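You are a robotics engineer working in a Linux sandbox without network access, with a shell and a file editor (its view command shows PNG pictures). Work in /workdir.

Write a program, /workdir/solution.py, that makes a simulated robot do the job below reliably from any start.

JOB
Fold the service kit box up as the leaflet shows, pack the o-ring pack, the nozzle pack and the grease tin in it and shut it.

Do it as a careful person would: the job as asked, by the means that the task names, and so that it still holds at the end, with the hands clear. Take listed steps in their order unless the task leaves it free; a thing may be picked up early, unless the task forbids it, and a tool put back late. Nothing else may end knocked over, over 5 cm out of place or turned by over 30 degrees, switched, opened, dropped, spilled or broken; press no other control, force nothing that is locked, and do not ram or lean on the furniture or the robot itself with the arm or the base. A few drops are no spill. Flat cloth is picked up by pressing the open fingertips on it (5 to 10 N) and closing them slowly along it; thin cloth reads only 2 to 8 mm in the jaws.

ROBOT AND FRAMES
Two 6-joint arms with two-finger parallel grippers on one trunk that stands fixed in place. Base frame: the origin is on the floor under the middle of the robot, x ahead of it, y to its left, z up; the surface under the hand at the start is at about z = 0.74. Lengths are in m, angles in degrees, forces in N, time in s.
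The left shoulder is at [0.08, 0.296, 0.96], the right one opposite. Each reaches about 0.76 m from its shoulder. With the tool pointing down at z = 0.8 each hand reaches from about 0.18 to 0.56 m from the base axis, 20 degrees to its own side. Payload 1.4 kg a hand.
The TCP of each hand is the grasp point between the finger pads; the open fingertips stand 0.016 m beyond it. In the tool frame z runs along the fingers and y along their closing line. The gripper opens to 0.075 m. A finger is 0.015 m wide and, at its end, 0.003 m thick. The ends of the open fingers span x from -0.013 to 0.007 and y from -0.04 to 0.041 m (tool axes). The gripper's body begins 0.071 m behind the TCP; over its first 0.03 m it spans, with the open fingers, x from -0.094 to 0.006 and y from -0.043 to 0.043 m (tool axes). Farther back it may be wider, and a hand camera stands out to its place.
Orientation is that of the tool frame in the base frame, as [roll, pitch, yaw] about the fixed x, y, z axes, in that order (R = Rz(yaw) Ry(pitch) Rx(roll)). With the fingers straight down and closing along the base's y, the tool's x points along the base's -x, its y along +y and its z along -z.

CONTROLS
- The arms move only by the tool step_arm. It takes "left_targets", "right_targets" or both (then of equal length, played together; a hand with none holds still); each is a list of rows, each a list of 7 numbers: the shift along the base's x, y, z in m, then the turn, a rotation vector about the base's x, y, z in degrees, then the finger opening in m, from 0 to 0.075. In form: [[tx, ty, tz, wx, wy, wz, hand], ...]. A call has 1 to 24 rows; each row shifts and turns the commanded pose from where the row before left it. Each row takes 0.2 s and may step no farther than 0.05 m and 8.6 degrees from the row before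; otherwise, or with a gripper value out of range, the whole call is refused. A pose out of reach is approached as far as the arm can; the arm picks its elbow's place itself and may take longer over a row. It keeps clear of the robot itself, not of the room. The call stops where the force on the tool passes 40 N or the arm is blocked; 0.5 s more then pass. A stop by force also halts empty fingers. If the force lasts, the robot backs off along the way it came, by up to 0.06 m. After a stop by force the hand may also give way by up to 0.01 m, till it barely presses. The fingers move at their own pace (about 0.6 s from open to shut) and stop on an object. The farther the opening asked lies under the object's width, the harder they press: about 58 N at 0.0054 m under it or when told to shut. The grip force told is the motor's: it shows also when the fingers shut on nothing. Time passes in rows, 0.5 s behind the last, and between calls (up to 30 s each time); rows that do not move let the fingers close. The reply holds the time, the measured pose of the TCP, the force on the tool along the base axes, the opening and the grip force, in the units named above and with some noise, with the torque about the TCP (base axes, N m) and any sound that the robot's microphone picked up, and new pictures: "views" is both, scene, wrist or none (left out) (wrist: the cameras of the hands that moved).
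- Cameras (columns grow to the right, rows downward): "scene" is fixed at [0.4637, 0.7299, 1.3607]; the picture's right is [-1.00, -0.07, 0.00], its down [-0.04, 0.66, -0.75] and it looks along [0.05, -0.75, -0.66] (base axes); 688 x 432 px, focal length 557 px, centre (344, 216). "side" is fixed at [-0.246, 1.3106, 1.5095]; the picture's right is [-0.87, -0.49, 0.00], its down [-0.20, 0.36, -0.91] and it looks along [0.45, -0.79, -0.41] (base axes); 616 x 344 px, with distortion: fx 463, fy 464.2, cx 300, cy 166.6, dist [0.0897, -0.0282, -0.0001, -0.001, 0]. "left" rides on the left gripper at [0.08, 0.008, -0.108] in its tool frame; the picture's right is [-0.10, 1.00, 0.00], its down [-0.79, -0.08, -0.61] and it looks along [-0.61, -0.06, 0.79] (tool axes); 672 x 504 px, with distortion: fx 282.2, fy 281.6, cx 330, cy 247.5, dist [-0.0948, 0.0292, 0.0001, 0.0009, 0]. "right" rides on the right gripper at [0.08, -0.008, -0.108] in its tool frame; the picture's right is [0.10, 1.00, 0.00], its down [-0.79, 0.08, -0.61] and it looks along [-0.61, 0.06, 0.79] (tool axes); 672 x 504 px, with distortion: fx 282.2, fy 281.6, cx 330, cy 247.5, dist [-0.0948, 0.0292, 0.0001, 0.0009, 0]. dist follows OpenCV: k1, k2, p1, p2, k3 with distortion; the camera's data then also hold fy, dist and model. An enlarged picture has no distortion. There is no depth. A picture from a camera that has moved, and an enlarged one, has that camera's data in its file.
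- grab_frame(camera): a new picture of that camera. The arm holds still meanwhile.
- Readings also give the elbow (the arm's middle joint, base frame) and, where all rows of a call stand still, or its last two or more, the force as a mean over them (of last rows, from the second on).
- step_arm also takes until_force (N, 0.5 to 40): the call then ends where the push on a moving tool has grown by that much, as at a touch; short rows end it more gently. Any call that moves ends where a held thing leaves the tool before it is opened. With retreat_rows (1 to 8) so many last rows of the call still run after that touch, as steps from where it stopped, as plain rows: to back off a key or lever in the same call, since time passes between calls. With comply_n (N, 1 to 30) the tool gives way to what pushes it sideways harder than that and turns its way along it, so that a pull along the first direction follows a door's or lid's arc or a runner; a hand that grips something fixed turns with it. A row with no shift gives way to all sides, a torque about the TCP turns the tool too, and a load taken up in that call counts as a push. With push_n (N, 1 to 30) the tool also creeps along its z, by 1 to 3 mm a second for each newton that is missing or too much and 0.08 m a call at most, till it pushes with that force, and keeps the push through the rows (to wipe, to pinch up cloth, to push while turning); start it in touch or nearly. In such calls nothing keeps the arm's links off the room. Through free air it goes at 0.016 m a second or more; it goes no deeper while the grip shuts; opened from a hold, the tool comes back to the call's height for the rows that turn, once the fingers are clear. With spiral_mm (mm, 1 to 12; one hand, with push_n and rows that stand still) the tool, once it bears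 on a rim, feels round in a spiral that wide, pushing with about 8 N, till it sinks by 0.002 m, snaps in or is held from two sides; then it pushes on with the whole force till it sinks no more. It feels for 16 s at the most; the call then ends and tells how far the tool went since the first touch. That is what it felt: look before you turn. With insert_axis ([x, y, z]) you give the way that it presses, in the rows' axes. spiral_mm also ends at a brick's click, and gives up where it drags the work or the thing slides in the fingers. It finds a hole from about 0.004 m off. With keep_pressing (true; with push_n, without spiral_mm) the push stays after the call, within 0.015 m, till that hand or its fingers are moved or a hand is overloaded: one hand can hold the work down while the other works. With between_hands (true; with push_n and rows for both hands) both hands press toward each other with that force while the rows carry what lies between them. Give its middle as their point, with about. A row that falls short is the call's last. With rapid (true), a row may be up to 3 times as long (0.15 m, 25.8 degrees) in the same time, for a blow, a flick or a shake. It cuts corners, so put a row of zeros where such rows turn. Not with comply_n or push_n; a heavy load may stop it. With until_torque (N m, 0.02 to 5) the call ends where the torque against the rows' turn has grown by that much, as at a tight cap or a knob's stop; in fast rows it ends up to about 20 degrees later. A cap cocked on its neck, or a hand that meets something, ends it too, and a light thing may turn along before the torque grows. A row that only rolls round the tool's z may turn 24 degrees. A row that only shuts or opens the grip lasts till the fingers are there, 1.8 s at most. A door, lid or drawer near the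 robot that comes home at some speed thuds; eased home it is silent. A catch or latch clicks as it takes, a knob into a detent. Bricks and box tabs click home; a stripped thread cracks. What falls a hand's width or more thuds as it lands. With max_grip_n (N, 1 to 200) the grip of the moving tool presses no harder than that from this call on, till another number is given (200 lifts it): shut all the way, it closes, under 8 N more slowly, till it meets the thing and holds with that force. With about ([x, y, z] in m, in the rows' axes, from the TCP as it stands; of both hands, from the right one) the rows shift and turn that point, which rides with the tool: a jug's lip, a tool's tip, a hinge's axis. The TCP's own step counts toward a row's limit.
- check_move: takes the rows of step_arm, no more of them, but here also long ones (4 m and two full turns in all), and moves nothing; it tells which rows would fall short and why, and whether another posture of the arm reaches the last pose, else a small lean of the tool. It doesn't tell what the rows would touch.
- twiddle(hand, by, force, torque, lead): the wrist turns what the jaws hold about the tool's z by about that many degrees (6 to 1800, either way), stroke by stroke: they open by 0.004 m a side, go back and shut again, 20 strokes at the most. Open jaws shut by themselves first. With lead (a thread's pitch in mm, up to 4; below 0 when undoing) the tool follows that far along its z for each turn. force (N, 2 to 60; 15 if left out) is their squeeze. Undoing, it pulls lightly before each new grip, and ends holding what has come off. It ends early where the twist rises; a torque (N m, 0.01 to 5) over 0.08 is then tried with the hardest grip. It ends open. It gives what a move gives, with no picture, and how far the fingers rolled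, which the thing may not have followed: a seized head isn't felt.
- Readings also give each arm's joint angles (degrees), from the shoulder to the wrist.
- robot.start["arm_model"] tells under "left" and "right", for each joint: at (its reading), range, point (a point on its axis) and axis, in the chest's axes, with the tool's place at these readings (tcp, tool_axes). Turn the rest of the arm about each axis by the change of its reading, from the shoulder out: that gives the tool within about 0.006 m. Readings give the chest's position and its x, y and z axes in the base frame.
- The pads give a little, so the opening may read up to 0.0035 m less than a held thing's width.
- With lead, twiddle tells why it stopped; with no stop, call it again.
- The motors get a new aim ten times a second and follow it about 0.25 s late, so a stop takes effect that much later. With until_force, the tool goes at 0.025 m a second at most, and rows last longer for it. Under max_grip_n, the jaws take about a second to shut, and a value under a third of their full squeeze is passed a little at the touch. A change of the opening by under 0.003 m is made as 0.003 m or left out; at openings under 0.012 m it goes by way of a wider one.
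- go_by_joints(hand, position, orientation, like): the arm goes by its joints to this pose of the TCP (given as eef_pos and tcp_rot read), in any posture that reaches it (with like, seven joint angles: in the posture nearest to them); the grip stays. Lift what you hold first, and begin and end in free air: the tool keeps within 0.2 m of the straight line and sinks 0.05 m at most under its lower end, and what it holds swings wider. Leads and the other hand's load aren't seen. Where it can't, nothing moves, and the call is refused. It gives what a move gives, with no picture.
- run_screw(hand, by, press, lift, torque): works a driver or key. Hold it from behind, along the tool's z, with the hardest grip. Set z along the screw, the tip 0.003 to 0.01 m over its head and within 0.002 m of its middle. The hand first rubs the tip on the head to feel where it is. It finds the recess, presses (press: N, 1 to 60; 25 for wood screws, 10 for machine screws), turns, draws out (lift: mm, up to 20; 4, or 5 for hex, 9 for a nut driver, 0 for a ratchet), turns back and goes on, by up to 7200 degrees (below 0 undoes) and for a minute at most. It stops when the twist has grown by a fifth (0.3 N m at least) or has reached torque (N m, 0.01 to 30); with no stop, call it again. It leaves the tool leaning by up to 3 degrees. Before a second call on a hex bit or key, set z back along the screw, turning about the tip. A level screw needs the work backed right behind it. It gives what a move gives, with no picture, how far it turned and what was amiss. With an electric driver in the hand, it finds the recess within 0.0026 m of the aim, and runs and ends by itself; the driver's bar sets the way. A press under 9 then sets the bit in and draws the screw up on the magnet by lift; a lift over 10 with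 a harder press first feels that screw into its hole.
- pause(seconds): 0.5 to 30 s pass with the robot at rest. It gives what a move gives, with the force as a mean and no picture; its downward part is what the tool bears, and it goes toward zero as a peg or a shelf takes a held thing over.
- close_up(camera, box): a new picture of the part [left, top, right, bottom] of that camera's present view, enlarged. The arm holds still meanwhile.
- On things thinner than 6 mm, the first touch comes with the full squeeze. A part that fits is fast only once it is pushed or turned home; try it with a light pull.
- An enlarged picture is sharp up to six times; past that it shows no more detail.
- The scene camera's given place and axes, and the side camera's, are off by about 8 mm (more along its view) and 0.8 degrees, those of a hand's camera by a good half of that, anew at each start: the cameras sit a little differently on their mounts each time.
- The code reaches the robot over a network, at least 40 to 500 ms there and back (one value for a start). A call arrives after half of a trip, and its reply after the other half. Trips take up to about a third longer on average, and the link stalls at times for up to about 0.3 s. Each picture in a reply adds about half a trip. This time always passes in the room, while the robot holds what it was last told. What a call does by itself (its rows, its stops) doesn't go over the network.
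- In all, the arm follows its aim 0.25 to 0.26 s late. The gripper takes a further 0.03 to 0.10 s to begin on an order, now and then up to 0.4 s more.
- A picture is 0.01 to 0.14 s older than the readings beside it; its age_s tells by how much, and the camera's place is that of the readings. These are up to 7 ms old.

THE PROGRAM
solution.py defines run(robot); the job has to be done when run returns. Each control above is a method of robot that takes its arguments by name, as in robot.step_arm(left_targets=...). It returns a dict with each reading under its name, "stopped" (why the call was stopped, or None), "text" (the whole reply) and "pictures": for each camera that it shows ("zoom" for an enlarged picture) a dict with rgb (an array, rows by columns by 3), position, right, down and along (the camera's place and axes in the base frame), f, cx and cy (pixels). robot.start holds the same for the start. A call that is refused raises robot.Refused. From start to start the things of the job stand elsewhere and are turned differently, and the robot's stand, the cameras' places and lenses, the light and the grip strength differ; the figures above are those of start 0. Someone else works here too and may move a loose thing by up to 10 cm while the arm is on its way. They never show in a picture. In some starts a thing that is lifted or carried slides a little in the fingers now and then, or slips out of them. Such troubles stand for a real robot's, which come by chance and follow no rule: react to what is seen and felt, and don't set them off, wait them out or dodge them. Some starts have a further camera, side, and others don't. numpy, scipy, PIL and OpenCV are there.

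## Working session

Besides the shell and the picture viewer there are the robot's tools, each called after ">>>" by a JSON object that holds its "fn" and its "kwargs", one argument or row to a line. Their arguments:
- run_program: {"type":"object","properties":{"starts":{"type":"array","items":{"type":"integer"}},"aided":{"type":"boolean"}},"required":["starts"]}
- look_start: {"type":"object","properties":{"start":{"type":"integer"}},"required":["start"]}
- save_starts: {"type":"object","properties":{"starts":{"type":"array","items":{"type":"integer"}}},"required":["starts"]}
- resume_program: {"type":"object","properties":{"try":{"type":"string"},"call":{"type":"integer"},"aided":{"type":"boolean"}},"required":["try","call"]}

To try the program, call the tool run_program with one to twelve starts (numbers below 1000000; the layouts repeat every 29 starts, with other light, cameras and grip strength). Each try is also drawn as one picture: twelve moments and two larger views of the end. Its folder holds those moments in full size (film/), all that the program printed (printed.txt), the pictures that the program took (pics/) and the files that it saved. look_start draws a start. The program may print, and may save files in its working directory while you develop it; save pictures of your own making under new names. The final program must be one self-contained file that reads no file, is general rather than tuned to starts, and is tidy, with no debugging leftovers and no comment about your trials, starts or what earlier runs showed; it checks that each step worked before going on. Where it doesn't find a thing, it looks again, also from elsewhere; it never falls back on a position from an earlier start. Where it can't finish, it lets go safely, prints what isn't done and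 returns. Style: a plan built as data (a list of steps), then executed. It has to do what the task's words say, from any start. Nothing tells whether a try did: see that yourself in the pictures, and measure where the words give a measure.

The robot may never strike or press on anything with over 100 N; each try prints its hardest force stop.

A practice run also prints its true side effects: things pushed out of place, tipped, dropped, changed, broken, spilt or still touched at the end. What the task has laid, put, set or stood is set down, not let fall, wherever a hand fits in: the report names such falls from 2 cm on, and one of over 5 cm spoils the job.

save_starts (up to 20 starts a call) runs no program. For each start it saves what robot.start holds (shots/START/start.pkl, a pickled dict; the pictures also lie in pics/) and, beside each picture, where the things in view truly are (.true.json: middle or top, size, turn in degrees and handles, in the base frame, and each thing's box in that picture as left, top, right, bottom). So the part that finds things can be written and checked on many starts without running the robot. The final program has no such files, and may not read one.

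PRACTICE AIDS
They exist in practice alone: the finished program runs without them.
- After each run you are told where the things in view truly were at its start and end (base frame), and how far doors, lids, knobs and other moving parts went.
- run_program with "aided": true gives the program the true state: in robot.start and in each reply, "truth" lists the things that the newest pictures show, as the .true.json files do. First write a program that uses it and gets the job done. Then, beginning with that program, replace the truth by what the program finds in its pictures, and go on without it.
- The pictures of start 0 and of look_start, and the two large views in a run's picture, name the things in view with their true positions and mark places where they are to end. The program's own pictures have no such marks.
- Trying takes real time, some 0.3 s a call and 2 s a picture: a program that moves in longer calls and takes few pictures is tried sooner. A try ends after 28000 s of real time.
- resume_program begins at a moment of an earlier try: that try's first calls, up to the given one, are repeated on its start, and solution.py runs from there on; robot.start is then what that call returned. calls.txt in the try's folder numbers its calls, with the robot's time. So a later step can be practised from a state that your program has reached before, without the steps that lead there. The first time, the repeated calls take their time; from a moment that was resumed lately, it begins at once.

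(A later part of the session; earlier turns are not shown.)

```bash
cd /workdir; cat src/work.py
```

```text
# ---------------------------------------------------------------- folding

ENDS = {"front": -1, "back": 1}


class Folder:
    """The moves that fold the card. Places are in mm on the flat blank or in the box frame."""

    def __init__(self, rig, box):
        self.rig, self.arms, self.box = rig, rig.arms, box
        self.latched = ()

    @property
    def frame(self):
        """The box frame, turned by quarters so that it runs with the base's axes."""
        return self.box.T @ pose(rz(-90 * round(yaw_of(self.box.T) / 90)))

    def way(self, R, point, opening, finger=0, push=(0, 0, 0), frame=None):
        """Waypoint with one fingertip (finger = 1 or -1 along the tool's y) or their middle at a point."""
        frame = self.frame if frame is None else frame
        tip = TIP + [0, finger * opening / 2, 0]
        return Way(frame @ pose(R, np.divide(point, 1000) - R @ tip), opening, self.frame[:3, :3] @ push)

    def tip(self, hand, finger=0):
        arm = self.arms[hand]
        return apply(inv(self.frame) @ arm.T, TIP + [0, finger * arm.opening / 2, 0]) * 1000

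    def wait(self, seconds):
        self.rig.take(self.rig.robot.pause(seconds=seconds))

    def rise(self, hand, height):
        """Waypoints that take a hand straight up till its fingertips are that high above the table."""
        arm = self.arms[hand]
        here = Way(arm.T, arm.grip)
        return [here, here.moved(UP * max(TABLE + height - apply(arm.T, TIP)[2], 0))]

    def approach(self, hand, way, height=.075, within=.0012):
        """Go over the box to a waypoint, and down to it. The wrist cannot take a half turn the back way round."""
        ways = self.rise(hand, height)
        if np.linalg.norm(difference(ways[-1].T, way.T)[3:]) > 2.5:
            ways.append(Way(pose(DOWN, ways[-1].T[:3, 3])))
        self.rig.go(hand, *ways, way.moved(UP * max(TABLE + height - apply(way.T, TIP)[2], 0)), speed=.2)
        self.rig.reach(hand, way, speed=.08, within=within)

    def park(self, *hands):
        """Take hands up and aside to where their cameras see the box, with the fingers shut."""
        hands = [hand for hand in hands if np.linalg.norm(difference(self.arms[hand].T, PARK[hand])) > .02]
        if hands:
            over = {hand: self.rise(hand, .11) for hand in hands}
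            self.rig.move({hand: [*over[hand], Way(PARK[hand], 0.)] for hand in hands}, .2)
        for hand in hands:
            if not self.arms[hand].aim_known:
                self.rig.reset(hand, Way(PARK[hand]).moved(np.array([.01, 0, -.015])).T)
                self.rig.go(hand, Way(PARK[hand], 0.))

    def hold(self, hand, x, y, lean=30, force=18, opening=.07):
        """Pin the card to the table with both fingertips, one behind the other."""
        R = leaning(-SIGN[hand] * lean, 0, -SIGN[hand] * 90)
        touch = 3 + 6.5 * sind(lean)
        self.approach(hand, self.way(R, (x, y, touch + 9), opening), within=.002)
        self.rig.go(hand, self.way(R, (x, y, touch - 2), opening),
                    self.way(R, (x, y, touch), opening, push=-force * UP), speed=.02)

    def pin(self, hand, x, y, lean=25, force=18, top=3):
        """Pin the card to the table with the shut fingers."""
        R = leaning(-SIGN[hand] * lean, 5)
        self.approach(hand, self.way(R, (x, y, top + 10), 0.), within=.002)
        self.rig.go(hand, self.way(R, (x, y, top - 1), 0.),
                    self.way(R, (x, y, top + 1), 0., push=force * np.array([0, -.18 * SIGN[hand], -1])), speed=.02)

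    def pinch(self, hand):
        self.rig.grip(hand, 0.)
        if self.arms[hand].opening < .0008:
            raise Trouble(f"the {hand} hand has missed the card")

    def carry(self, hand, target, lift=.006):
        """Take the box, which this hand grips, to another place on the table."""
        arm, middle = self.arms[hand], pose(None, (.058, 0, 0))
        grip = inv(self.box.T @ middle) @ arm.T
        d = difference(self.box.T @ middle, target @ middle)
        ways = [Way(shifted(self.box.T @ middle, d * t) @ grip, arm.grip) for t in np.linspace(0, 1, 10)]
        self.rig.go(hand, *[way.moved(UP * lift) for way in ways], speed=.08)
        self.rig.follow(hand, [ways[-1].moved(UP * lift)], within=.003, most=(3, 3, 2))
        self.rig.go(hand, ways[-1], speed=.04)
        self.box.T = arm.T @ inv(middle @ grip)
        self.box.T = pose(rz(yaw_of(self.box.T)), (*self.box.T[:2, 3], TABLE))

    def let_go(self, hand):
        self.rig.go(hand, *self.rise(hand, apply(self.arms[hand].T, TIP)[2] - TABLE + .018), speed=.04)

    # The sides. A flap that lies flat gives a finger no way under it. So it is pinned, and the
    # rest of the blank is tilted about its crease, after which it stands up a little.

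    def lift_edge(self, hand, hinge, span):
        """Lift an edge on this hand's side with a fingertip, about a crease that is pinned.

        Each lift leaves the edge a little higher, so that the finger has a better hold for the next.
        """
        s = SIGN[hand]

        def on_edge(angle, push, out=0, up=0, press=0):
            R = leaning(s * (.52 * angle - 10), .25 * angle)
            point = (0, s * (hinge + span * cosd(angle) + out), span * sind(angle) + up)
            return self.way(R, point, .036, s, (0, -s * push * cosd(angle), -push * sind(angle) - press))

        for top, seconds in ((15, .5), (28, .5), (50, 8)):
            self.approach(hand, on_edge(0, 0, 6, 8), .03 if top > 15 else .075, .002)
            self.rig.go(hand, on_edge(0, 0, 6), on_edge(0, 0, 6, press=7), speed=.02)
            self.rig.go(hand, on_edge(0, 3, press=5), on_edge(0, 6.5, press=3), speed=.02)
            self.rig.go(hand, *[on_edge(a, 6.5) for a in np.linspace(0, top, 11)[1:]], speed=.07)
            self.wait(seconds)
            self.rig.go(hand, *[on_edge(a, 4) for a in np.linspace(top, 15, 8)],
                        on_edge(10, 0), on_edge(10, 0, 15, 1), speed=.07)

    def flap_frame(self, hand, flap, angles, still="floor"):
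        """Frame on a flap's crease that runs with the base's axes if the flap lies flat on this hand's side."""
        point, axis = hinge_line(flap)
        x = SIGN[hand] * axis
        return self.box.bent(angles, still).frames()[flap] @ pose(np.c_[x, np.cross(UP, x), UP], point)

    def on_flap(self, hand, flap, angles, radius, pitch=0, opening=0., press=0, still="floor", along=0, push=(0, 0, 0)):
        """Waypoint in line with a flap, the card being bent to these angles."""
        s = SIGN[hand]
        return self.way(leaning(-s * 90, pitch), (along, s * radius, 0), opening, 0, push - press * UP,
                        self.flap_frame(hand, flap, angles, still))

    def on_side(self, hand, *args, **more):
        return self.on_flap(hand, hand + " side", *args, **more)

    def swing_side(self, hand, end, radius, pitch=0, press=0):
        start = self.box.angles[hand + " side"]
        angles = np.linspace(start, end, int(abs(end - start) / 9) + 2)[1:]
        self.rig.go(hand, *[self.on_side(hand, {hand + " side": a}, radius, pitch, 0., press) for a in angles], speed=.08)
        self.box.angles[hand + " side"] = end

    def take_flap(self, hand, flap, width, crease):
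        """Slide a finger under a flap that stands up a little on a crease, and grip it."""
        s, opening = SIGN[hand], .014
        slope = max(38, self.box.angles[crease])
        R = leaning(s * (slope - 90))
        edge = apply(inv(self.frame) @ self.flap_frame(hand, flap, {}), (0, s * width / 1000, 0)) * 1000 - [0, 0, 1.5]
        depth = min((edge[2] + 1.5 - 4) / sind(slope) + 2, 20)
        under = edge + R[:, 2] * depth
        under[2] = max(under[2] - 2, 4)
        self.approach(hand, self.way(R, (0, edge[1] + s * 8, max(edge[2] - 3.5, 4)), opening, s))
        self.rig.go(hand, self.way(R, under, opening, s), speed=.02)
        self.rig.go(hand, self.on_flap(hand, flap, {crease: slope}, width - depth, 0, opening), speed=.03)
        self.pinch(hand)
        self.box.angles[crease] = slope
        return width - depth

    def take_side(self, hand):
        """Grip a side, and raise it if it hardly stands up. Tells how far from its crease it is held."""
        side = hand + " side"
        if self.box.angles[side] > 35:
            self.approach(hand, self.on_side(hand, {}, 60, 0, .026), within=.003)
            self.rig.reach(hand, self.on_side(hand, {}, 20, 0, .026), speed=.05)
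            self.pinch(hand)
            return 20
        radius = self.take_flap(hand, side, 45.3, side)
        self.swing_side(hand, 105, radius, 0, 2)
        self.swing_side(hand, 50, radius)
        return radius

    def lift_right_side(self):
        self.hold("right", 0, -112, 20)
        self.lift_edge("left", -86.5, 218.3)
        self.let_go("right")
        self.box.angles["right side"] = 10

    def lift_left_side(self):
        radius = self.take_side("right")
        self.swing_side("right", 50, radius)
        self.hold("left", 0, 112, 20)
        self.tilt_by_side("right", radius)
        self.box.angles["left side"] = 12
        self.park("left")
        self.set_side("right")

    def stand_side(self, hand):
        self.take_side(hand)
        self.set_side(hand)

    def tilt_by_side(self, hand, radius):
        """Tilt the blank by the side that this hand grips, while the other side is pinned."""
        far = OTHER[hand] + " side"
        up = [self.on_side(hand, {far: a, hand + " side": 50 - .4 * a}, radius, 0, still=far) for a in range(0, 57, 7)]
        self.rig.go(hand, *up[1:], speed=.08)
        self.wait(8)
        self.rig.go(hand, *up[:1:-1], speed=.08)
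        self.let_go(OTHER[hand])
        self.rig.go(hand, up[0], speed=.08)

    def set_side(self, hand):
        """Bend a raised side well over, so that it springs back to upright."""
        radius, pitch = 22, 33
        self.rig.grip(hand, .016)
        self.rig.reach(hand, self.on_side(hand, {}, radius, pitch, .016))
        self.rig.grip(hand, 0.)
        self.swing_side(hand, 141, radius, pitch, 3)
        self.wait(20)
        self.swing_side(hand, 83, radius, pitch)
        self.rig.grip(hand, .02)
        self.rig.go(hand, self.on_side(hand, {}, 60, pitch, .02))

    # The ears. A fresh crease is stiffer than the side's folded one, so it is first bent in the
    # grip; then the ear is swept round and pinched toward the side.

    def crease_ear(self, hand, end):
        s, e, ear = SIGN[hand], ENDS[end], f"{hand} {end} ear"

        def on_ear(angle, side, opening=0., height=26):
            frame = self.box.bent({ear: angle, hand + " side": side}).frames()[ear]
            return self.way(leaning(-s * 90, 13 * e), (e * 98, s * (86.5 + height), 1.5), opening, frame=frame)

        angle, side = self.box.angles[ear], self.box.angles[hand + " side"]
        self.approach(hand, on_ear(angle, side, .024), within=.002)
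        self.rig.grip(hand, 0.)
        self.rig.go(hand, *[on_ear(a, 88) for a in np.linspace(angle, 68, 8)[1:]], on_ear(55, 88), on_ear(42, 86), speed=.08)
        self.rig.grip(hand, .02)
        self.box.angles[ear] = 32

    def set_ear(self, hand, end, over):
        s, e, ear = SIGN[hand], ENDS[end], f"{hand} {end} ear"
        hinge = np.array([e * 65.7, s * 86.5])
        finger = np.array([(x, -s * y, z - 16) for z, flare, thick in FINGER_SECTIONS
                           for x in (flare, 6.5) for y in (0, thick)])
        finger = np.vstack([np.linspace(a, b, 8) for a, b in zip(finger, finger[4:])])

        def behind(angle, push=0, clear=0):
            def by(angles, values):
                return np.interp(angle, angles, values)

            R = leaning(0, 12 if e > 0 else by((50, 100), (-13, 0)))
            along, ahead = np.array([e * cosd(angle), -s * sind(angle)]), np.array([-e * sind(angle), -s * cosd(angle)])
            corners = finger @ R.T
            front = (corners[corners[:, 2] < 16, :2] @ ahead).max()
            point = hinge + along * by((90, 130), (40, 33 + 3 * e)) - ahead * (1.5 + front + clear)
            gap = by((70, 105), (104, 88.5)) - s * point[1]
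            return self.way(R, (*point, 27), gap / 1000, -s, (*ahead * push * by((40, 70, 100, 130), (0, 1, 1, 0)), 0))

        angle = self.box.angles[ear]
        self.approach(hand, behind(angle, clear=12), within=.002)
        self.rig.go(hand, *[behind(a, 1) for a in np.linspace(angle, over, 13)], speed=.04)
        self.wait(15)
        self.rig.go(hand, *[behind(a) for a in np.linspace(over, 78, 9)[1:]], speed=.05)
        self.box.angles[ear] = 92

    def fold_ear(self, hand, end):
        angle = self.box.angles[f"{hand} {end} ear"]
        self.hold(OTHER[hand], 60 if end == "front" else -12, -55 * SIGN[hand], opening=.06)
        if angle < 22:
            self.crease_ear(hand, end)
        self.set_ear(hand, end, 155 if angle < 55 else 165)
        self.rig.go(hand, *self.rise(hand, .1))
        self.let_go(OTHER[hand])

    # The front, with the box turned so that it lies to the left.

    def turn_box(self, target):
        """Carry the box by its left side, which gives, so that the floor stays a little behind."""
        radius = self.take_side("left")
        self.swing_side("left", 100, radius)
        self.carry("left", target @ pose(None, (0, .013, 0)))
        self.rig.grip("left", .026)
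        self.box.T = target
        self.box.angles["left side"] = 84

    def lift_front(self):
        self.pin("right", 0, 0, 35)
        self.lift_edge("left", 69.1, 94.7)
        self.box.angles["front wall"] = 13

    def roll_front(self, over=112):
        """Raise the front wall, grip its flap right down to the upper crease and bend that."""
        self.pin("right", 0, -25, 35)
        radius = self.take_flap("left", "inner wall", 42.9, "front wall")
        self.rig.go("left", *[self.on_flap("left", "inner wall", {"front wall": a}, radius, 0, 0., 1)
                              for a in np.linspace(self.box.angles["front wall"], 85, 7)[1:]], speed=.06)

        def on_top(angle, press=0, opening=0.):
            angles = {"front wall": max(85 - angle, 3), "wall top": angle}
            return self.on_flap("left", "wall top", angles, 2.5, 0, opening, press)

        self.rig.grip("left", .014)
        self.rig.reach("left", on_top(0, 0, .014), speed=.04)
        self.rig.grip("left", 0.)
        self.rig.go("left", *[on_top(a, min(a / 4, 5)) for a in np.linspace(0, 82, 11)[1:]], speed=.05)
        self.park("right")
        self.rig.go("left", *[on_top(a, 7.5) for a in np.linspace(82, over, 6)[1:]], speed=.05)
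        self.wait(15)
        self.rig.go("left", *[on_top(a, 2) for a in np.linspace(over, 70, 7)[1:]], speed=.06)
        self.rig.grip("left", .03)
        self.rig.go("left", *self.rise("left", .09))
        self.box.angles |= {"front wall": 12, "wall top": 62}

    def lock_front(self):
        """Fold the inner wall down over the ears and work its tabs into the floor's slots till both click."""
        clicks, self.latched = self.rig.clicks, ()
        self.pin("right", 0, -25, 35)
        self.raise_front()
        first = self.box.angles["wall top"] - 28
        for angles, speed in (([first], .01), ((55, 70), .03), ((85, 95, 105, 115, 130), .03), ((145, 158), .03)):
            miss = self.rig.follow("left", [self.over_front(a) for a in angles], speed)
            if miss > .01 or self.arms["left"].opening > self.arms["left"].grip + .006:
                raise Trouble("the inner wall does not fold down")
        self.rig.grip("left", .026)
        self.rig.go("left", self.way(leaning(), (0, 71, 14), .026, 1), speed=.02)
        for presses in range(1, 6):
            self.press_front()
            if presses > 1 and self.rig.clicks >= clicks + 2:
                break
        self.rig.grip("left", .03)
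        self.box.angles |= {"front wall": 89, "wall top": 87, "inner wall": 93}
        self.latched = ("wall top", "inner wall") if self.rig.clicks >= clicks + 2 else ()

    def press_front(self):
        """Pinch the double wall, bear down on it, and ease the pinch till the fingers wipe down it."""
        self.rig.grip("left", 0., max_grip_n=200)
        self.rig.go("left", self.way(leaning(), (0, 65.6, 12), 0., 0, -12 * UP), speed=.03)
        for force in (15, 8, 4):
            self.rig.grip("left", 0., max_grip_n=force)
        self.rig.go("left", Way(self.arms["left"].T, 0.))
        self.rig.grip("left", .018, max_grip_n=200)
        self.rig.reach("left", self.way(leaning(), (0, 65.6, 16), .018), speed=.02)

    def behind_front(self, angle, push=0, out=0):
        """The outer finger under or behind the front wall, the inner one high over the flap."""
        R = leaning(np.interp(angle, (40, 85), (-40, -50)))
        along, outward = np.array([0, cosd(angle), sind(angle)]), np.array([0, sind(angle), -cosd(angle)])
        face = np.array([0, 69.1, 1.5]) + 1.5 * outward
        corner = face + 47 * along
        point = face + 34 * along if angle > 50 else corner + R[:, 2] * min(10.5, (corner[2] - 4) / sind(50))
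        return self.way(R, point + [0, out, 0], OPEN, 1, -push * outward)

    def raise_front(self):
        """Wedge the outer finger under the front wall and push it upright."""
        angle = self.box.angles["front wall"]
        self.approach("left", self.behind_front(angle, out=12))
        self.rig.go("left", *[self.behind_front(a, min(4, (a - angle) / 6)) for a in np.linspace(angle, 88, 13)], speed=.05)
        self.rig.follow("left", [self.behind_front(88, 4)], .03, .002, (2, 2, 3))
        self.box.angles["front wall"] = 45

    def over_front(self, angle, front=89):
        """The outer finger behind the upright front wall, the inner one on the inner wall."""
        top = min(angle, 90)
        frames = self.box.bent({"front wall": front, "wall top": top, "inner wall": angle - top}).frames()
        inner = apply(inv(self.frame) @ frames["inner wall"], (-.152, 0, 0)) * 1000
        height = min(inner[2], 34)
        across = np.array([0, 70.6 + height * cosd(front), height]) - inner
        R = leaning(np.degrees(np.arctan2(across[2], across[1])))
        push = 0, np.interp(angle, (60, 95), (-4, -.5)), -np.interp(angle, (60, 90, 105, 180), (0, 4, 8, 6))
        return self.way(R, inner, np.linalg.norm(across) / 1000, -1, push)

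    # The lid, which lies to the right.

    def on_front(self, opening=0., tip=0):
        """Waypoint astride the finished front wall, the box being tipped over its foot."""
        return self.way(leaning(), (0, 65.6, 24), opening, 0, -4 * UP * (tip < 0), self.tipping(tip) @ self.frame)

    def grip_front(self):
        self.approach("left", self.on_front(.035))
        self.rig.grip("left", 0.)

    def steady_tray(self):
        """Grip the front wall and lean on it a little, so that the grip does not tip the lid up."""
        self.grip_front()
        self.rig.go("left", self.on_front(tip=-2), speed=.02)

    def release_tray(self):
        self.rig.go("left", self.on_front(), speed=.02)
        self.rig.grip("left", .035)

    def shift_tray(self, target):
        self.grip_front()
        self.carry("left", target, .003)
        self.rig.grip("left", .035)

    def tipping(self, angle):
        return turn_about(self.box.at(-70.6, 0, 0), -self.box.T[:3, 1], np.radians(angle))

    def on_wing(self, side, angle, back, opening=0., out=0, tip=0, push=0):
        """Waypoint that takes a wing by its end, the fingers pointing along its crease."""
        s, wing = SIGN[side], side + " wing"
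        frames = self.box.bent({wing: angle, "back wall": back}).frames()
        R = rz(s * 10) @ np.array([[0, 0, -1], [-s, 0, 0], [0, s, 0]])
        way = self.way(R, (209 + out, s * 110, 1.5), opening, frame=self.tipping(tip) @ frames[wing])
        way.push = push * frames["lid"][:3, :3] @ (1, 0, 1)
        return way

    def take_wing(self, side, angle, tip=0):
        back, now = self.box.angles["back wall"], self.box.angles[side + " wing"]
        lag = apply(self.on_wing(side, now, back, tip=tip).T, TIP) - apply(self.on_wing(side, angle, back, tip=tip).T, TIP)
        self.approach("right", self.on_wing(side, angle + 14, back, .065, 42, tip).moved(lag), .12, .004)
        self.rig.reach("right", self.on_wing(side, angle, back, .065, 0, tip).moved(lag), within=.002)
        self.pinch("right")

    def raise_back(self):
        """Tip the box till a finger fits under a wing, and hold the lid up while the box goes down."""
        self.rig.go("left", *[self.on_front(tip=a) for a in (7, 14, 20)])
        self.take_wing("left", 18, 20)
        steps = np.linspace(0, 1, 9)[1:]
        self.rig.move({"left": [self.on_front(tip=20 - 20 * t) for t in steps],
                       "right": [self.on_wing("left", 18, 32 * t, tip=20 - 20 * t, push=2) for t in steps]})
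        self.box.angles["back wall"] = 32

    def set_wing(self, side, start, high, over=150):
        """Twist the gripped wing well over, while the back wall goes up to high."""
        back = self.box.angles["back wall"]
        self.rig.go("right", *[self.on_wing(side, a, np.interp(a, (start, 90, over), (back, 48, high)), push=2.5)
                               for a in np.linspace(start, over, 14)])
        self.wait(15)
        self.rig.go("right", *[self.on_wing(side, a, b) for a, b in np.linspace((over, high), (88, 35), 7)[1:]])
        self.rig.grip("right", .03)
        self.rig.go("right", self.on_wing(side, 88, 35, .03, 85))
        self.box.angles |= {side + " wing": 88, "back wall": 33}

    def fold_wing(self, side):
        """The left hand holds the tray while the right one bends a wing."""
        start, high = (18, 76) if side == "left" else (27, 68)
        start = max(start, self.box.angles[side + " wing"])
        self.steady_tray()
        if self.box.angles["back wall"] < 20:
            self.raise_back()
        else:
            self.take_wing(side, start)
        self.set_wing(side, start, high)
        self.release_tray()

    def bend_tuck(self, over=105):
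        """Take the tuck and lower the lid under it, which bends its crease."""
        angle, back = self.box.angles["tuck"], self.box.angles["back wall"]

        def on_tuck(angle, back, opening=0., radius=20):
            return self.on_flap("right", "tuck", {"tuck": angle, "back wall": back}, radius, 27, opening)

        def bending(angle, *more):
            return on_tuck(angle, np.interp(angle, (0, 30, over), (back, back - 5, 22)), *more)

        self.steady_tray()
        self.approach("right", bending(angle, .06, 55), .12, .004)
        self.rig.reach("right", bending(angle, .06), within=.002)
        self.pinch("right")
        self.rig.go("right", *map(bending, np.linspace(angle, over, 10)[1:]))
        self.wait(10)
        self.rig.go("right", *[on_tuck(a, b) for a, b in np.linspace((over, 22), (60, back), 6)[1:]])
        self.rig.grip("right", .03)
        self.rig.go("right", on_tuck(60, back, .03, 55))
        self.box.angles["tuck"] = 60
        self.release_tray()

    def on_lid(self, lid, back=90, push=0, clear=6, press=0):
        """The inner fingertip on the outside of the lid, the outer one over its crease."""
        F = inv(self.frame) @ self.box.bent({"lid": lid, "back wall": back}).frames()["lid"]
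        R = leaning(min(np.interp(back, (35, 60), (76, 68)), 180 - lid - back - clear), np.interp(back, (40, 75), (26, 5)))
        force = push * (F[:3, 2] + .3 * F[:3, 0] * (lid > 0)) + press * np.array([0, .25, -1])
        return self.way(R, apply(F, (.19, 0, 0)) * 1000, np.interp(back, (35, 70), (.03, .071)), 1, force)

    def lower_lid(self):
        """Push the back wall upright and the lid down till its wings are in, and hold it there."""
        lid, back = self.box.angles["lid"], self.box.angles["back wall"]
        start = self.on_lid(lid, back - 5)
        behind = tool_at(rx(-35) @ start.T[:3, :3], apply(start.T, TIP) - .055 * start.T[:3, 2] - (0, .022, 0))
        self.approach("right", Way(behind, start.opening), .12, .004)
        self.rig.go("right", start, self.on_lid(lid, back))
        self.rig.go("right", *[self.on_lid(lid, b, 1.7) for b in np.linspace(back, 90, 8)[1:]], speed=.08)
        for a in [a for a in (20, 38, 48) if a > lid] + [58]:
            self.rig.follow("right", [self.on_lid(a, 90, 2.8)], .05, .003, (3, 3, 3))
        self.box.angles |= {"lid": 60, "back wall": 90}
        if np.abs(self.tip("left") - (0, 62, 46)).max() > 9:
            raise Trouble("the tray has slipped from under the left hand")
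        self.rig.go("right", self.on_lid(60, 90, 2, 0), self.on_lid(60, 90, 0, -2, 15), speed=.03)
        if self.lid_angle() > 72:
            raise Trouble("the lid has gone down ahead of the tuck")

    def on_tuck(self, angle, lid, radius, out=0):
        """The left hand's shut fingers on the outside of the tuck. Their push leans the back wall back."""
        give = np.interp(angle, (75, 104), (0, 3))
        F = inv(self.frame) @ self.box.bent({"tuck": angle, "lid": lid + give, "back wall": 90 - give}).frames()["tuck"]
        point = apply(F, np.array([242.6 + radius, 0, -1 - out]) / 1000) * 1000
        push = .11 * max(angle - self.box.angles["tuck"], 0) * unit((0, -69.1, 30) - point)
        return self.way(leaning(-45, 5), point, 0., 0, push)

    def lid_angle(self):
        """How far the lid is down from upright, by the right hand's inner finger on it."""
        _, y, z = self.tip("right", 1)
        return np.degrees(np.arctan2(y + 69.1, z - 46.4)) + 1.5

    def tuck_in(self):
        """Push the tuck inward while the lid goes down, till it is behind the front wall.

        The fingertip tends to slide toward the crease, so it starts near the edge.
        """
        angle, lid, here = self.box.angles["tuck"], self.lid_angle(), Way(self.arms["left"].T, 0.)
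        self.rig.go("left", here, here.moved(-.04 * here.T[:3, 2]),
                    self.on_tuck(angle, lid, 30, 25), self.on_tuck(angle, lid, 30, 5))
        bending = [self.on_tuck(a, lid + 1, radius) for a, radius in np.linspace((angle, 30), (98, 26), 5)]
        self.rig.go("left", *bending, speed=.03)
        self.rig.follow("left", bending[-1:], .03, .002, (3, 5, 2))
        for lid, radius in ((66, 25), (70, 25), (74, 24), (78, 19)):
            self.rig.move({"left": [self.on_tuck(102, lid, radius)], "right": [self.on_lid(lid, 90, 0, -2, 15)]}, .03)
            self.rig.follow("left", [self.on_tuck(102, lid, radius)], .03, .002, (3, 5, 2))
        self.rig.go("right", *[self.on_lid(a, 90, 0, -1, 15) for a in (81, 84)], speed=.04)
        if self.lid_angle() < 79:
            raise Trouble("the tuck does not go in behind the front wall")
        self.rig.go("left", Way(self.arms["left"].T, 0.), self.on_tuck(90, 74, 22, 30))
        self.rig.go("right", self.on_lid(90, 90, 0, 0, 12), self.on_lid(90, 90, 0, 5, 10), speed=.04)
        self.let_go("right")
        self.box.angles |= {"lid": 93, "back wall": 89, "tuck": 86}

    def shut(self):
        self.pin("left", 0, 59, 60, 15, 49)
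        self.lower_lid()
        self.tuck_in()

    def press_lid(self):
        """Press a lid that has stopped short down by its front."""
        _, y, z = apply(inv(self.frame), self.box.at(225, 0, 0, "lid")) * 1000
        self.approach("left", self.way(leaning(-15, 5), (0, y, z + 12), 0.), within=.002)
        self.rig.follow("left", [self.way(leaning(-15, 5), (0, 42, 46), 0., 0, -2 * UP)], .03, .002, (2, 2, 6))
        self.let_go("left")
        self.box.angles |= {"lid": 93, "back wall": 89, "tuck": 86}
```

```bash
cd /workdir; cat src/motion.py src/card.py; cat exp/x8.py exp/x9.py
```

```text
# ---------------------------------------------------------------- moving the arms

DOWN = np.diag([-1., 1., -1.])
TIP = np.array([0, 0, .016])
UP = np.array([0, 0, 1.])
OPEN = 0.075


def leaning(roll=0, pitch=0, yaw=0):
    """Tool axes: fingers down, then pointing to the left by roll and ahead by pitch."""
    return rx(roll) @ ry(-pitch) @ rz(yaw) @ DOWN


def tool_at(R, tips):
    return pose(R, tips - R @ TIP)


def read_pose(reply, hand):
    R = Rotation.from_euler("xyz", reply[hand + "_tcp_rot"], degrees=True).as_matrix()
    return pose(R, reply[hand + "_eef_pos"])


def row_for(d, opening):
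    return np.r_[d[:3], np.degrees(d[3:]), np.clip(opening, 0, OPEN)].tolist()


class Trouble(Exception):
    """A step cannot go on as planned."""


class Arm:
    """One arm: its readings, their calibration, and the lead that its soft joints need."""

    FRICTION = np.radians([.43, .45, 1., 1.05, 1.1, .95])
    FRICTION_PER_LOAD = np.radians([0, .16, 0, 0, 0, 0])
    SAG = np.radians([0, -.25, -.15, 0, 0, 0])
    STIFFNESS = np.array([80., 80, 80, 10, 10, 10])
    MOST_LEAD = np.radians(9)
    BACKLASH = np.radians([.13, .1, .04, .06, .07, .08])

    def __init__(self, start, hand):
        self.hand = hand
        self.chain = Chain(start, hand)
        self.side = np.zeros(6)
        self.push = np.zeros(3)
        self.aim = read_pose(start, hand)
        self.aim_known = False
        self.grip = start[hand + "_opening"]
        self.read(start)
        self.told_mount = inv(self.aim) @ View(start["pictures"][hand]).told
        self.mount = self.told_mount
        self.offsets = np.zeros(6)
        self.base = np.eye(4)
        self.flange = np.eye(4)
        self.shoulder = self.chain.points[0]

    def read(self, reply):
        self.q = self.chain.ik(read_pose(reply, self.hand), np.radians(reply[self.hand + "_joint angles"])[Chain.REAL])
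        self.opening = reply[self.hand + "_opening"]
        self.force = np.array(reply[self.hand + "_contact_force"])

    def true_pose(self, q, side=0):
        return self.base @ self.chain.fk(q + self.offsets - side * self.BACKLASH) @ self.flange

    @property
    def T(self):
        return self.true_pose(self.q, self.side)

    @property
    def camera(self):
        return self.T @ self.mount

    def joints_for(self, T, q, lean=25):
        """Joint readings for a true pose, which the tool may miss by this lean."""
        goal = inv(self.base) @ T @ inv(self.flange)
        margins = np.radians([4, 4, 4, np.interp(np.degrees(q[2]), (35, 60), (8, 4)), 4, 4])
        q = self.chain.ik(goal, q + self.offsets, self.chain.limits + self.offsets[:, None] + np.outer(margins, [1, -1]))
        d = difference(self.chain.fk(q), goal)
        if np.linalg.norm(d[:3]) > .003 or np.degrees(np.linalg.norm(d[3:])) > lean:
            raise Trouble(f"the {self.hand} hand does not reach {T[:3, 3].round(3)}")
        return q - self.offsets

    def reaches(self, *poses):
        try:
            for T in poses:
                self.joints_for(T, self.chain.ik(tool_at(DOWN, (.35, T[1, 3], .85)), self.chain.q0), .5)
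        except Trouble:
            return False
        return True

    def stiffness(self, shift):
        """The force that the soft joints give for a shift of the tool."""
        J = self.chain.jacobian(self.q)[1][:3]
        return np.linalg.solve(J / self.STIFFNESS @ J.T, shift)

    def shoulder_load(self, q):
        T, P, A = self.chain.frames(q)
        masses = zip((1, .9, .6, .6), ((P[1] + P[2]) / 2, (P[2] + P[3]) / 2, (P[4] + P[5]) / 2, apply(T, [-.044, 0, -.1])))
        return abs(sum(np.cross(p - P[1], [0, 0, -9.8 * m]) @ A[1] for m, p in masses))

    def lead(self, q, side):
        return side * (self.FRICTION + self.FRICTION_PER_LOAD * self.shoulder_load(q)) + self.SAG

    def aims_along(self, ways):
        """The commanded poses that make the tool follow these waypoints, and the last sides."""
        q, side, aims = self.q, self.side.copy(), []
        turned = q - side * self.BACKLASH
        for way in ways:
            q = self.joints_for(way.T, q)
            step = q - turned
            moving = np.abs(step) > np.radians(.06)
            side = np.where(step * side > 0, side, np.where(moving, np.sign(step), side))
            turned = np.where(step * side > 0, q, turned)
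            extra = self.chain.jacobian(q)[1][:3].T @ way.push / self.STIFFNESS
            extra /= max(np.abs(extra).max() / self.MOST_LEAD, 1)
            side = np.where(~moving & (np.abs(extra) > np.radians(.15)), np.sign(extra), side)
            aims.append(self.chain.fk(q + side * self.BACKLASH + self.lead(q, side) + extra))
        return aims, side

    def steps_along(self, ways, speed):
        steps = [Way(self.T, self.grip, self.push)]
        for way in ways:
            steps += steps[-1].steps_to(way, speed)
        return steps[1:]

    def rows_along(self, steps):
        """The rows of step_arm for these steps, and the sides that they leave the joints on.

        The fingers answer sooner than the arm, so they get their orders a row later.
        """
        aims, side = self.aims_along(steps)
        rows, last = [], self.aim
        for aim, opening in zip(aims + aims[-1:], [self.grip] + [way.opening for way in steps]):
            d = difference(last, aim)
            n = int(max(np.linalg.norm(d[:3]) / .048, np.degrees(np.linalg.norm(d[3:])) / 8.4)) + 1
            rows += [row_for(d / n, opening)] * n
            last = aim
        return rows, side


class Way:
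    """A waypoint: true pose of the tool, finger opening, and the push that it is to give."""

    def __init__(self, T, opening=None, push=(0, 0, 0)):
        self.T, self.opening, self.push = T, opening, np.array(push, float)

    def moved(self, shift, push=(0, 0, 0)):
        return Way(pose(self.T[:3, :3], self.T[:3, 3] + shift), self.opening, push)

    def steps_to(self, other, speed):
        """Waypoints a row apart up to the other, the fingertips going straight."""
        tip = pose(None, TIP)
        d = difference(self.T @ tip, other.T @ tip)
        turn = np.linalg.norm(d[3:])
        opening = self.opening if other.opening is None else other.opening
        n = int(max(max(np.linalg.norm(d[:3]), .1 * turn) / (speed * .2), turn / .11,
                    np.linalg.norm(other.push - self.push) / 4)) + 1
        return [Way(shifted(self.T @ tip, d * t) @ inv(tip), self.opening + t * (opening - self.opening),
                    self.push + t * (other.push - self.push)) for t in np.arange(1, n + 1) / n]


class Rig:
    """Both arms and the calls to the robot."""

    def __init__(self, robot):
        self.robot = robot
        self.reply = robot.start
        self.arms = {hand: Arm(robot.start, hand) for hand in HANDS}
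        self.clicks = 0

    @property
    def troubles(self):
        return Trouble, self.robot.Refused

    def take(self, reply):
        self.reply = reply
        self.clicks += reply["text"].count("click")
        for arm in self.arms.values():
            arm.read(reply)
            if reply["stopped"] or f"{arm.hand} hand out of reach" in reply["text"]:
                arm.aim, arm.side, arm.push, arm.aim_known = read_pose(reply, arm.hand), np.zeros(6), np.zeros(3), False

    def play(self, rows, **options):
        """Give hands their rows, equally many each. Tells how many were played till the end or a stop."""
        played = 0
        while played < min(map(len, rows.values())):
            parts = {hand + "_targets": part[played:played + 24] for hand, part in rows.items()}
            reply = self.robot.step_arm(**parts, **options)
            last = re.search(r"(?:stopped in|arm can:) row (\d+)", reply["text"])
            count = int(last.group(1)) if last else 24
            for hand, part in rows.items():
                arm = self.arms[hand]
                for row in part[played:played + count]:
                    arm.aim, arm.grip = shifted(arm.aim, np.r_[row[:3], np.radians(row[3:6])]), row[6]
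            played += count
            self.take(reply)
            if any(float(short) > .005 for short in re.findall(r"short by ([\d.]+) m", reply["text"])):
                raise Trouble("a hand fell short of its way")
            if reply["stopped"]:
                break
        return played

    def move(self, paths, speed=.1, **options):
        """Take hands through lists of waypoints, together.

        Card that slides out from between open fingers ends a call too; the move then goes on.
        """
        pressing = {hand: [Way(arm.T, arm.grip, arm.push)] for hand, arm in self.arms.items()
                    if hand not in paths and arm.push.any()}
        paths = {hand: self.arms[hand].steps_along(ways, speed) for hand, ways in paths.items()}
        while True:
            plans = {hand: self.arms[hand].rows_along(ways) for hand, ways in paths.items()}
            count = max(len(rows) for rows, _ in plans.values())
            count += count > 4
            played = self.play({hand: rows + [[0] * 6 + rows[-1][6:]] * (count - len(rows))
                                for hand, (rows, _) in plans.items()}, **options)
            stopped = self.reply["stopped"]
            if not stopped:
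                for hand, (_, sides) in plans.items():
                    self.arms[hand].side, self.arms[hand].push = sides, paths[hand][-1].push
            if not stopped or "until_force" in options:
                return
            if "left the tool" not in stopped or all(self.arms[hand].grip == 0 for hand in paths):
                raise Trouble(stopped)
            if pressing:
                self.move(pressing)
            paths = {hand: ways[min(played, len(ways)) - 1:] for hand, ways in paths.items()}

    def go(self, hand, *ways, speed=.1, **options):
        self.move({hand: ways}, speed, **options)

    def reach(self, hand, *ways, speed=.1, within=.0012):
        """Go through free air and correct what the joints' friction leaves at the end."""
        self.go(hand, *ways, speed=speed)
        for _ in range(4):
            if np.linalg.norm(apply(self.arms[hand].T, TIP) - apply(ways[-1].T, TIP)) < within:
                break
            self.go(hand, ways[-1])

    def follow(self, hand, ways, speed=.04, within=.0015, most=(6, 6, 10)):
        """Go through waypoints against a load, pushing harder where the tool falls behind. Tells the last miss."""
        arm, more = self.arms[hand], np.zeros(3)
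        for way in ways:
            for _ in range(3):
                self.go(hand, Way(way.T, way.opening, way.push + more), speed=speed)
                error = apply(way.T, TIP) - apply(arm.T, TIP)
                more = np.clip(more + .7 * arm.stiffness(error), np.negative(most), most)
                if np.linalg.norm(error) < within:
                    break
        return np.linalg.norm(error)

    def reset(self, hand, T):
        """Command a pose outright, so that the aim is known again."""
        arm = self.arms[hand]
        aim = arm.chain.fk(arm.joints_for(T, arm.q))
        reply = self.robot.go_by_joints(
            hand=hand, position=aim[:3, 3].tolist(), like=self.reply[hand + "_joint angles"],
            orientation=Rotation.from_matrix(aim[:3, :3]).as_euler("xyz", degrees=True).tolist())
        arm.aim, arm.side, arm.push, arm.aim_known = aim, np.zeros(6), np.zeros(3), True
        self.take(reply)

    def ease(self):
        """Bring the aims back to where the hands are, so that they push no more."""
        rows = {}
        for hand, arm in self.arms.items():
            rows[hand] = [row_for(difference(arm.aim, arm.chain.fk(arm.q + arm.SAG)) / 6, arm.grip)] * 6
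            arm.side, arm.push = np.zeros(6), np.zeros(3)
        self.play(rows)

    def back_off(self, hand):
        """Let go of the card and draw back along the fingers."""
        arm = self.arms[hand]
        self.grip(hand, min(arm.opening + .012 * (arm.opening > .001), OPEN), max_grip_n=200)
        self.play({hand: [row_for(np.r_[-.035 * arm.T[:3, 2] + .012 * UP, 0, 0, 0] / 4, arm.grip)] * 4})

    def grip(self, hand, opening, **options):
        self.play({hand: [row_for(np.zeros(6), opening)] * 2}, **options)
        if "force" in (self.reply["stopped"] or ""):
            raise Trouble(self.reply["stopped"])


# ---------------------------------------------------------------- the card
# Box frame: origin on the table under the middle of the floor, x from the front wall to the
# lid, y to the left, z up. Outlines are those of the flat blank, in mm.

TABLE = 0.74
CARD = 0.003


def mirrored(points):
    return [(x, -y) for x, y in points[::-1]]


def both_halves(points):
    return points + mirrored(points)


def card_panels():
    """name: (parent, a point of the hinge, hinge axis, outline clockwise from above)."""
    panels = {
        "floor": (None, None, None, both_halves([(-69.1, 86.5), (69.1, 86.5)])),
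        "front wall": ("floor", (-69.1, 0), (0, 1), both_halves([(-114.8, 87.9), (-69.1, 87.9)])),
        "wall top": ("front wall", (-114, 0), (0, 1), both_halves([(-120.9, 83.9), (-114, 83.9)])),
        "inner wall": ("wall top", (-120.9, 0), (0, 1), both_halves(
            [(-163.8, 31.3), (-166.8, 32.8), (-166.8, 63.7), (-163.8, 65.2), (-163.8, 80.9), (-120.9, 83.9)])),
        "back wall": ("floor", (69.1, 0), (0, -1), both_halves([(69.1, 86.7), (114.9, 86.7)])),
        "lid": ("back wall", (114, 0), (0, -1), both_halves([(114, 83), (243.6, 83)])),
        "tuck": ("lid", (242.6, 0), (0, -1), both_halves([(242.6, 77.9), (280.4, 65.8)])),
    }
    for hand, s in zip(HANDS, (1, -1)):
        for name, parent, point, axis, outline in (
                ("side", "floor", (0, 86.5), (s, 0), [(-66.3, 86.5), (-66.3, 131.8), (66.3, 131.8), (66.3, 86.5)]),
                ("front ear", hand + " side", (-65.7, 110), (0, 1),
                 [(-65.7, 89.8), (-124.3, 89.8), (-124.3, 119.7), (-104.1, 129.8), (-65.7, 129.8)]),
                ("back ear", hand + " side", (65.7, 110), (0, -1),
                 [(65.7, 129.8), (98.7, 129.9), (119.1, 119.8), (119.1, 89.8), (65.7, 89.8)]),
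                ("wing", "lid", (178, 82), (s, 0),
                 [(121, 82), (122.4, 89.8), (129.8, 99.9), (144.2, 110.4), (161.7, 119.4), (222.5, 119.4), (237, 82)])):
            panels[f"{hand} {name}"] = (parent, (point[0], s * point[1]), axis, outline if s > 0 else mirrored(outline))
    return panels


PANELS = card_panels()
HINGES = [name for name in PANELS if name != "floor"]
SLOT = [(-60, 29.4), (-60, 65.2), (-64.5, 65.2), (-64.5, 29.4)]


def hinge_line(name):
    _, point, axis, _ = PANELS[name]
    return np.array([point[0] / 1000, point[1] / 1000, CARD / 2]), np.array([axis[0], axis[1], 0.])


class Box:
    """Where the card lies and how far each of its creases is bent (degrees)."""

    def __init__(self, T, angles=None):
        self.T = T
        self.angles = dict.fromkeys(HINGES, 0.) | (angles or {})

    def bent(self, angles, still="floor"):
        """The card with other angles, one panel staying where it is."""
        box = Box(self.T, self.angles | angles)
        if still != "floor":
            box.T = self.frames()[still] @ inv(box.frames()[still]) @ box.T
        return box

    def frames(self):
        """For each panel, the pose that takes points of the flat blank to the base frame."""
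        F = {"floor": self.T}
        for name in HINGES:
            F[name] = F[PANELS[name][0]] @ turn_about(*hinge_line(name), np.radians(self.angles[name]))
        return F

    def at(self, x, y, z, panel="floor"):
        """A point given in mm on the flat blank, carried along by a panel."""
        return apply(self.T if panel == "floor" else self.frames()[panel], np.array([x, y, z]) / 1000)
_mv=Rig.move; ON=[None]; LAST=[0]
WATCH=dict(method='shut',angles=('lid','tuck','back wall'),hands=HANDS,finger={'left':0,'right':1},cam='scene',step=3.5)
def line(job,force=False):
    W=WATCH; r=job.rig.robot; r.fresh={}; r.grab_frame(camera=W['cam']); p=true_place(job); ta=truth_angles(r.fresh.values())
    out=(' '.join(f'{h[0]}{job.tip(h,W["finger"][h]).round()}'+(f'F{(job.frame[:3,:3].T@load_of(job.arms[h])).round()[1:]} o{job.arms[h].opening*1000:.0f}' if len(W['hands'])==1 else '') for h in W['hands']),' '.join(f'{abbr(k)}={ta[k]:.0f}' for k in W['angles'] if k in ta),f'b{((p[0]-job.box.T[:3,3])*1000).round()} {p[1]:.0f} t{p[2]}' if p else '')
    key=np.r_[job.tip('left'),job.tip('right'),[ta.get(k,0) for k in W['angles']]]
    out+=(' '.join(f'{job.arms[h].force.round()}' for h in HANDS),)*W.get('forces',0)
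    if force or np.abs(key-LAST[0]).max()>W['step']: print(r.n,*out); LAST[0]=key
def mv(rig,paths,*a,**k):
    _mv(rig,paths,*a,**k)
    if ON[0]: line(ON[0])
Rig.move=mv
def watch(method,**more):
    WATCH.update(more); inner=getattr(Job,method)
    def outer(job,*a):
        ON[0]=job
        try: inner(job,*a)
        except Trouble as e: print('Trouble',e)
        finally: ON[0]=None
        raise SystemExit
    setattr(Job,method,outer)
_run=run
def run(robot):
    try: _run(robot)
    except SystemExit: pass
def run(robot):
    job=load('095_start39/ck_22.pkl',robot); job.rig.take(robot.start)
    for h,a in job.arms.items():
        job.rig.reset(h, Way(PARK[h]).moved(np.array([.01, 0, -.015])).T); job.rig.go(h, Way(PARK[h], 0.))
    steps=plan(job); job.box.angles|={'lid':54,'back wall':49,'tuck':28}; job.box.T[1,3]+=.008; job.look(steps[22].creases)
    WATCH.update(angles=('back wall','lid','tuck'),step=4.)
    ON[0]=job
    attempt(job,'shut',job.shut); job.look(steps[22].creases)
```

```bash
cd /workdir; ls tmp | head -100; ls runs/095_start39 | grep -v look_ | grep -v ck_ | head; grep -l "def tuck_in" -r tmp exp 2>/dev/null; cat tmp/g5.py
```

```text
_all.py
a.png
an1.py
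an2.py
an3.py
b.png
ba.pkl
ba.py
ba2.pkl
ba2.py
c1.py
cal.py
d1.txt
d2.txt
d4.py
d5.py
d6.py
dry.py
dry2.py
dry3.py
e1.py
e2.py
e3.py
e4.py
e5.py
ed.py
env.py
ex.sh
f1.py
f2.py
fake.py
final_v1.py
fm.py
fr.py
g1.py
g2.py
g3.py
g4.py
g5.py
g6.py
geom.py
jumps.py
k1.py
k2.py
lay.py
lay2.py
lay3.py
lc.sh
leaflet.png
lg.sh
lib.py
ll.sh
m.png
m1.png
m1.py
mont.py
o0.txt
o5.txt
p1.py
pairs.pkl
plot.py
r1.pkl
rect.png
rect.py
sl.sh
src_052
survey.png
survey.py
t1.py
t2.py
t3.py
v1.py
v10.py
v11.py
v12.py
v2.py
v3.py
v4.py
v5.py
v6.py
v7.py
v8.py
v9.py
w1.py
w2.py
w3.py
calls.txt
film
film.png
log.txt
moves.pkl
pics
printed.txt
solution.py
tmp/final_v1.py
tmp/_all.py
tmp/e5.py
tmp/src_052/work.py
import pickle,glob,sys,runpy,numpy as np
G=runpy.run_path('/workdir/solution.py'); globals().update({k:v for k,v in G.items() if not k.startswith('__') and k!='print'})
class U2(pickle.Unpickler):
    def find_class(s,m,n): return G[n] if n in G and not m.startswith(('numpy','scipy','builtins')) else super().find_class(m,n)
def trace(run,k=22):
    n,job=U2(open(f'/workdir/runs/{run}/ck_{k}.pkl','rb')).load()
    M,g=pickle.load(open(f'/workdir/runs/{run}/moves.pkl','rb'))
    for m in M:
        if m['n']<=n: continue
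        a=job.arms[m['hand']]; a.q,a.side,a.opening=m['q'],m['side'],m['opening']
        yield job,m
if __name__=='__main__':
    for run in sys.argv[1:]:
        print('==',run)
        for job,m in trace(run):
            nm=[x for x in m['names'] if x in('lower_lid','tuck_in','pin','park')]
            if nm[:1]==['park']: break
            if nm[:1]==['tuck_in'] or nm[:1]==['lower_lid'] and job.lid_angle()>50 and job.tip('right',1)[1]>-10:
                print(m['n'],nm[0][:4],m['hand'][0],'l',job.tip('left').round(),'r',job.tip('right',1).round(),f'lid{job.lid_angle():.0f}','err',(m['err']*1000).round(),'push',m['push'].round())
```

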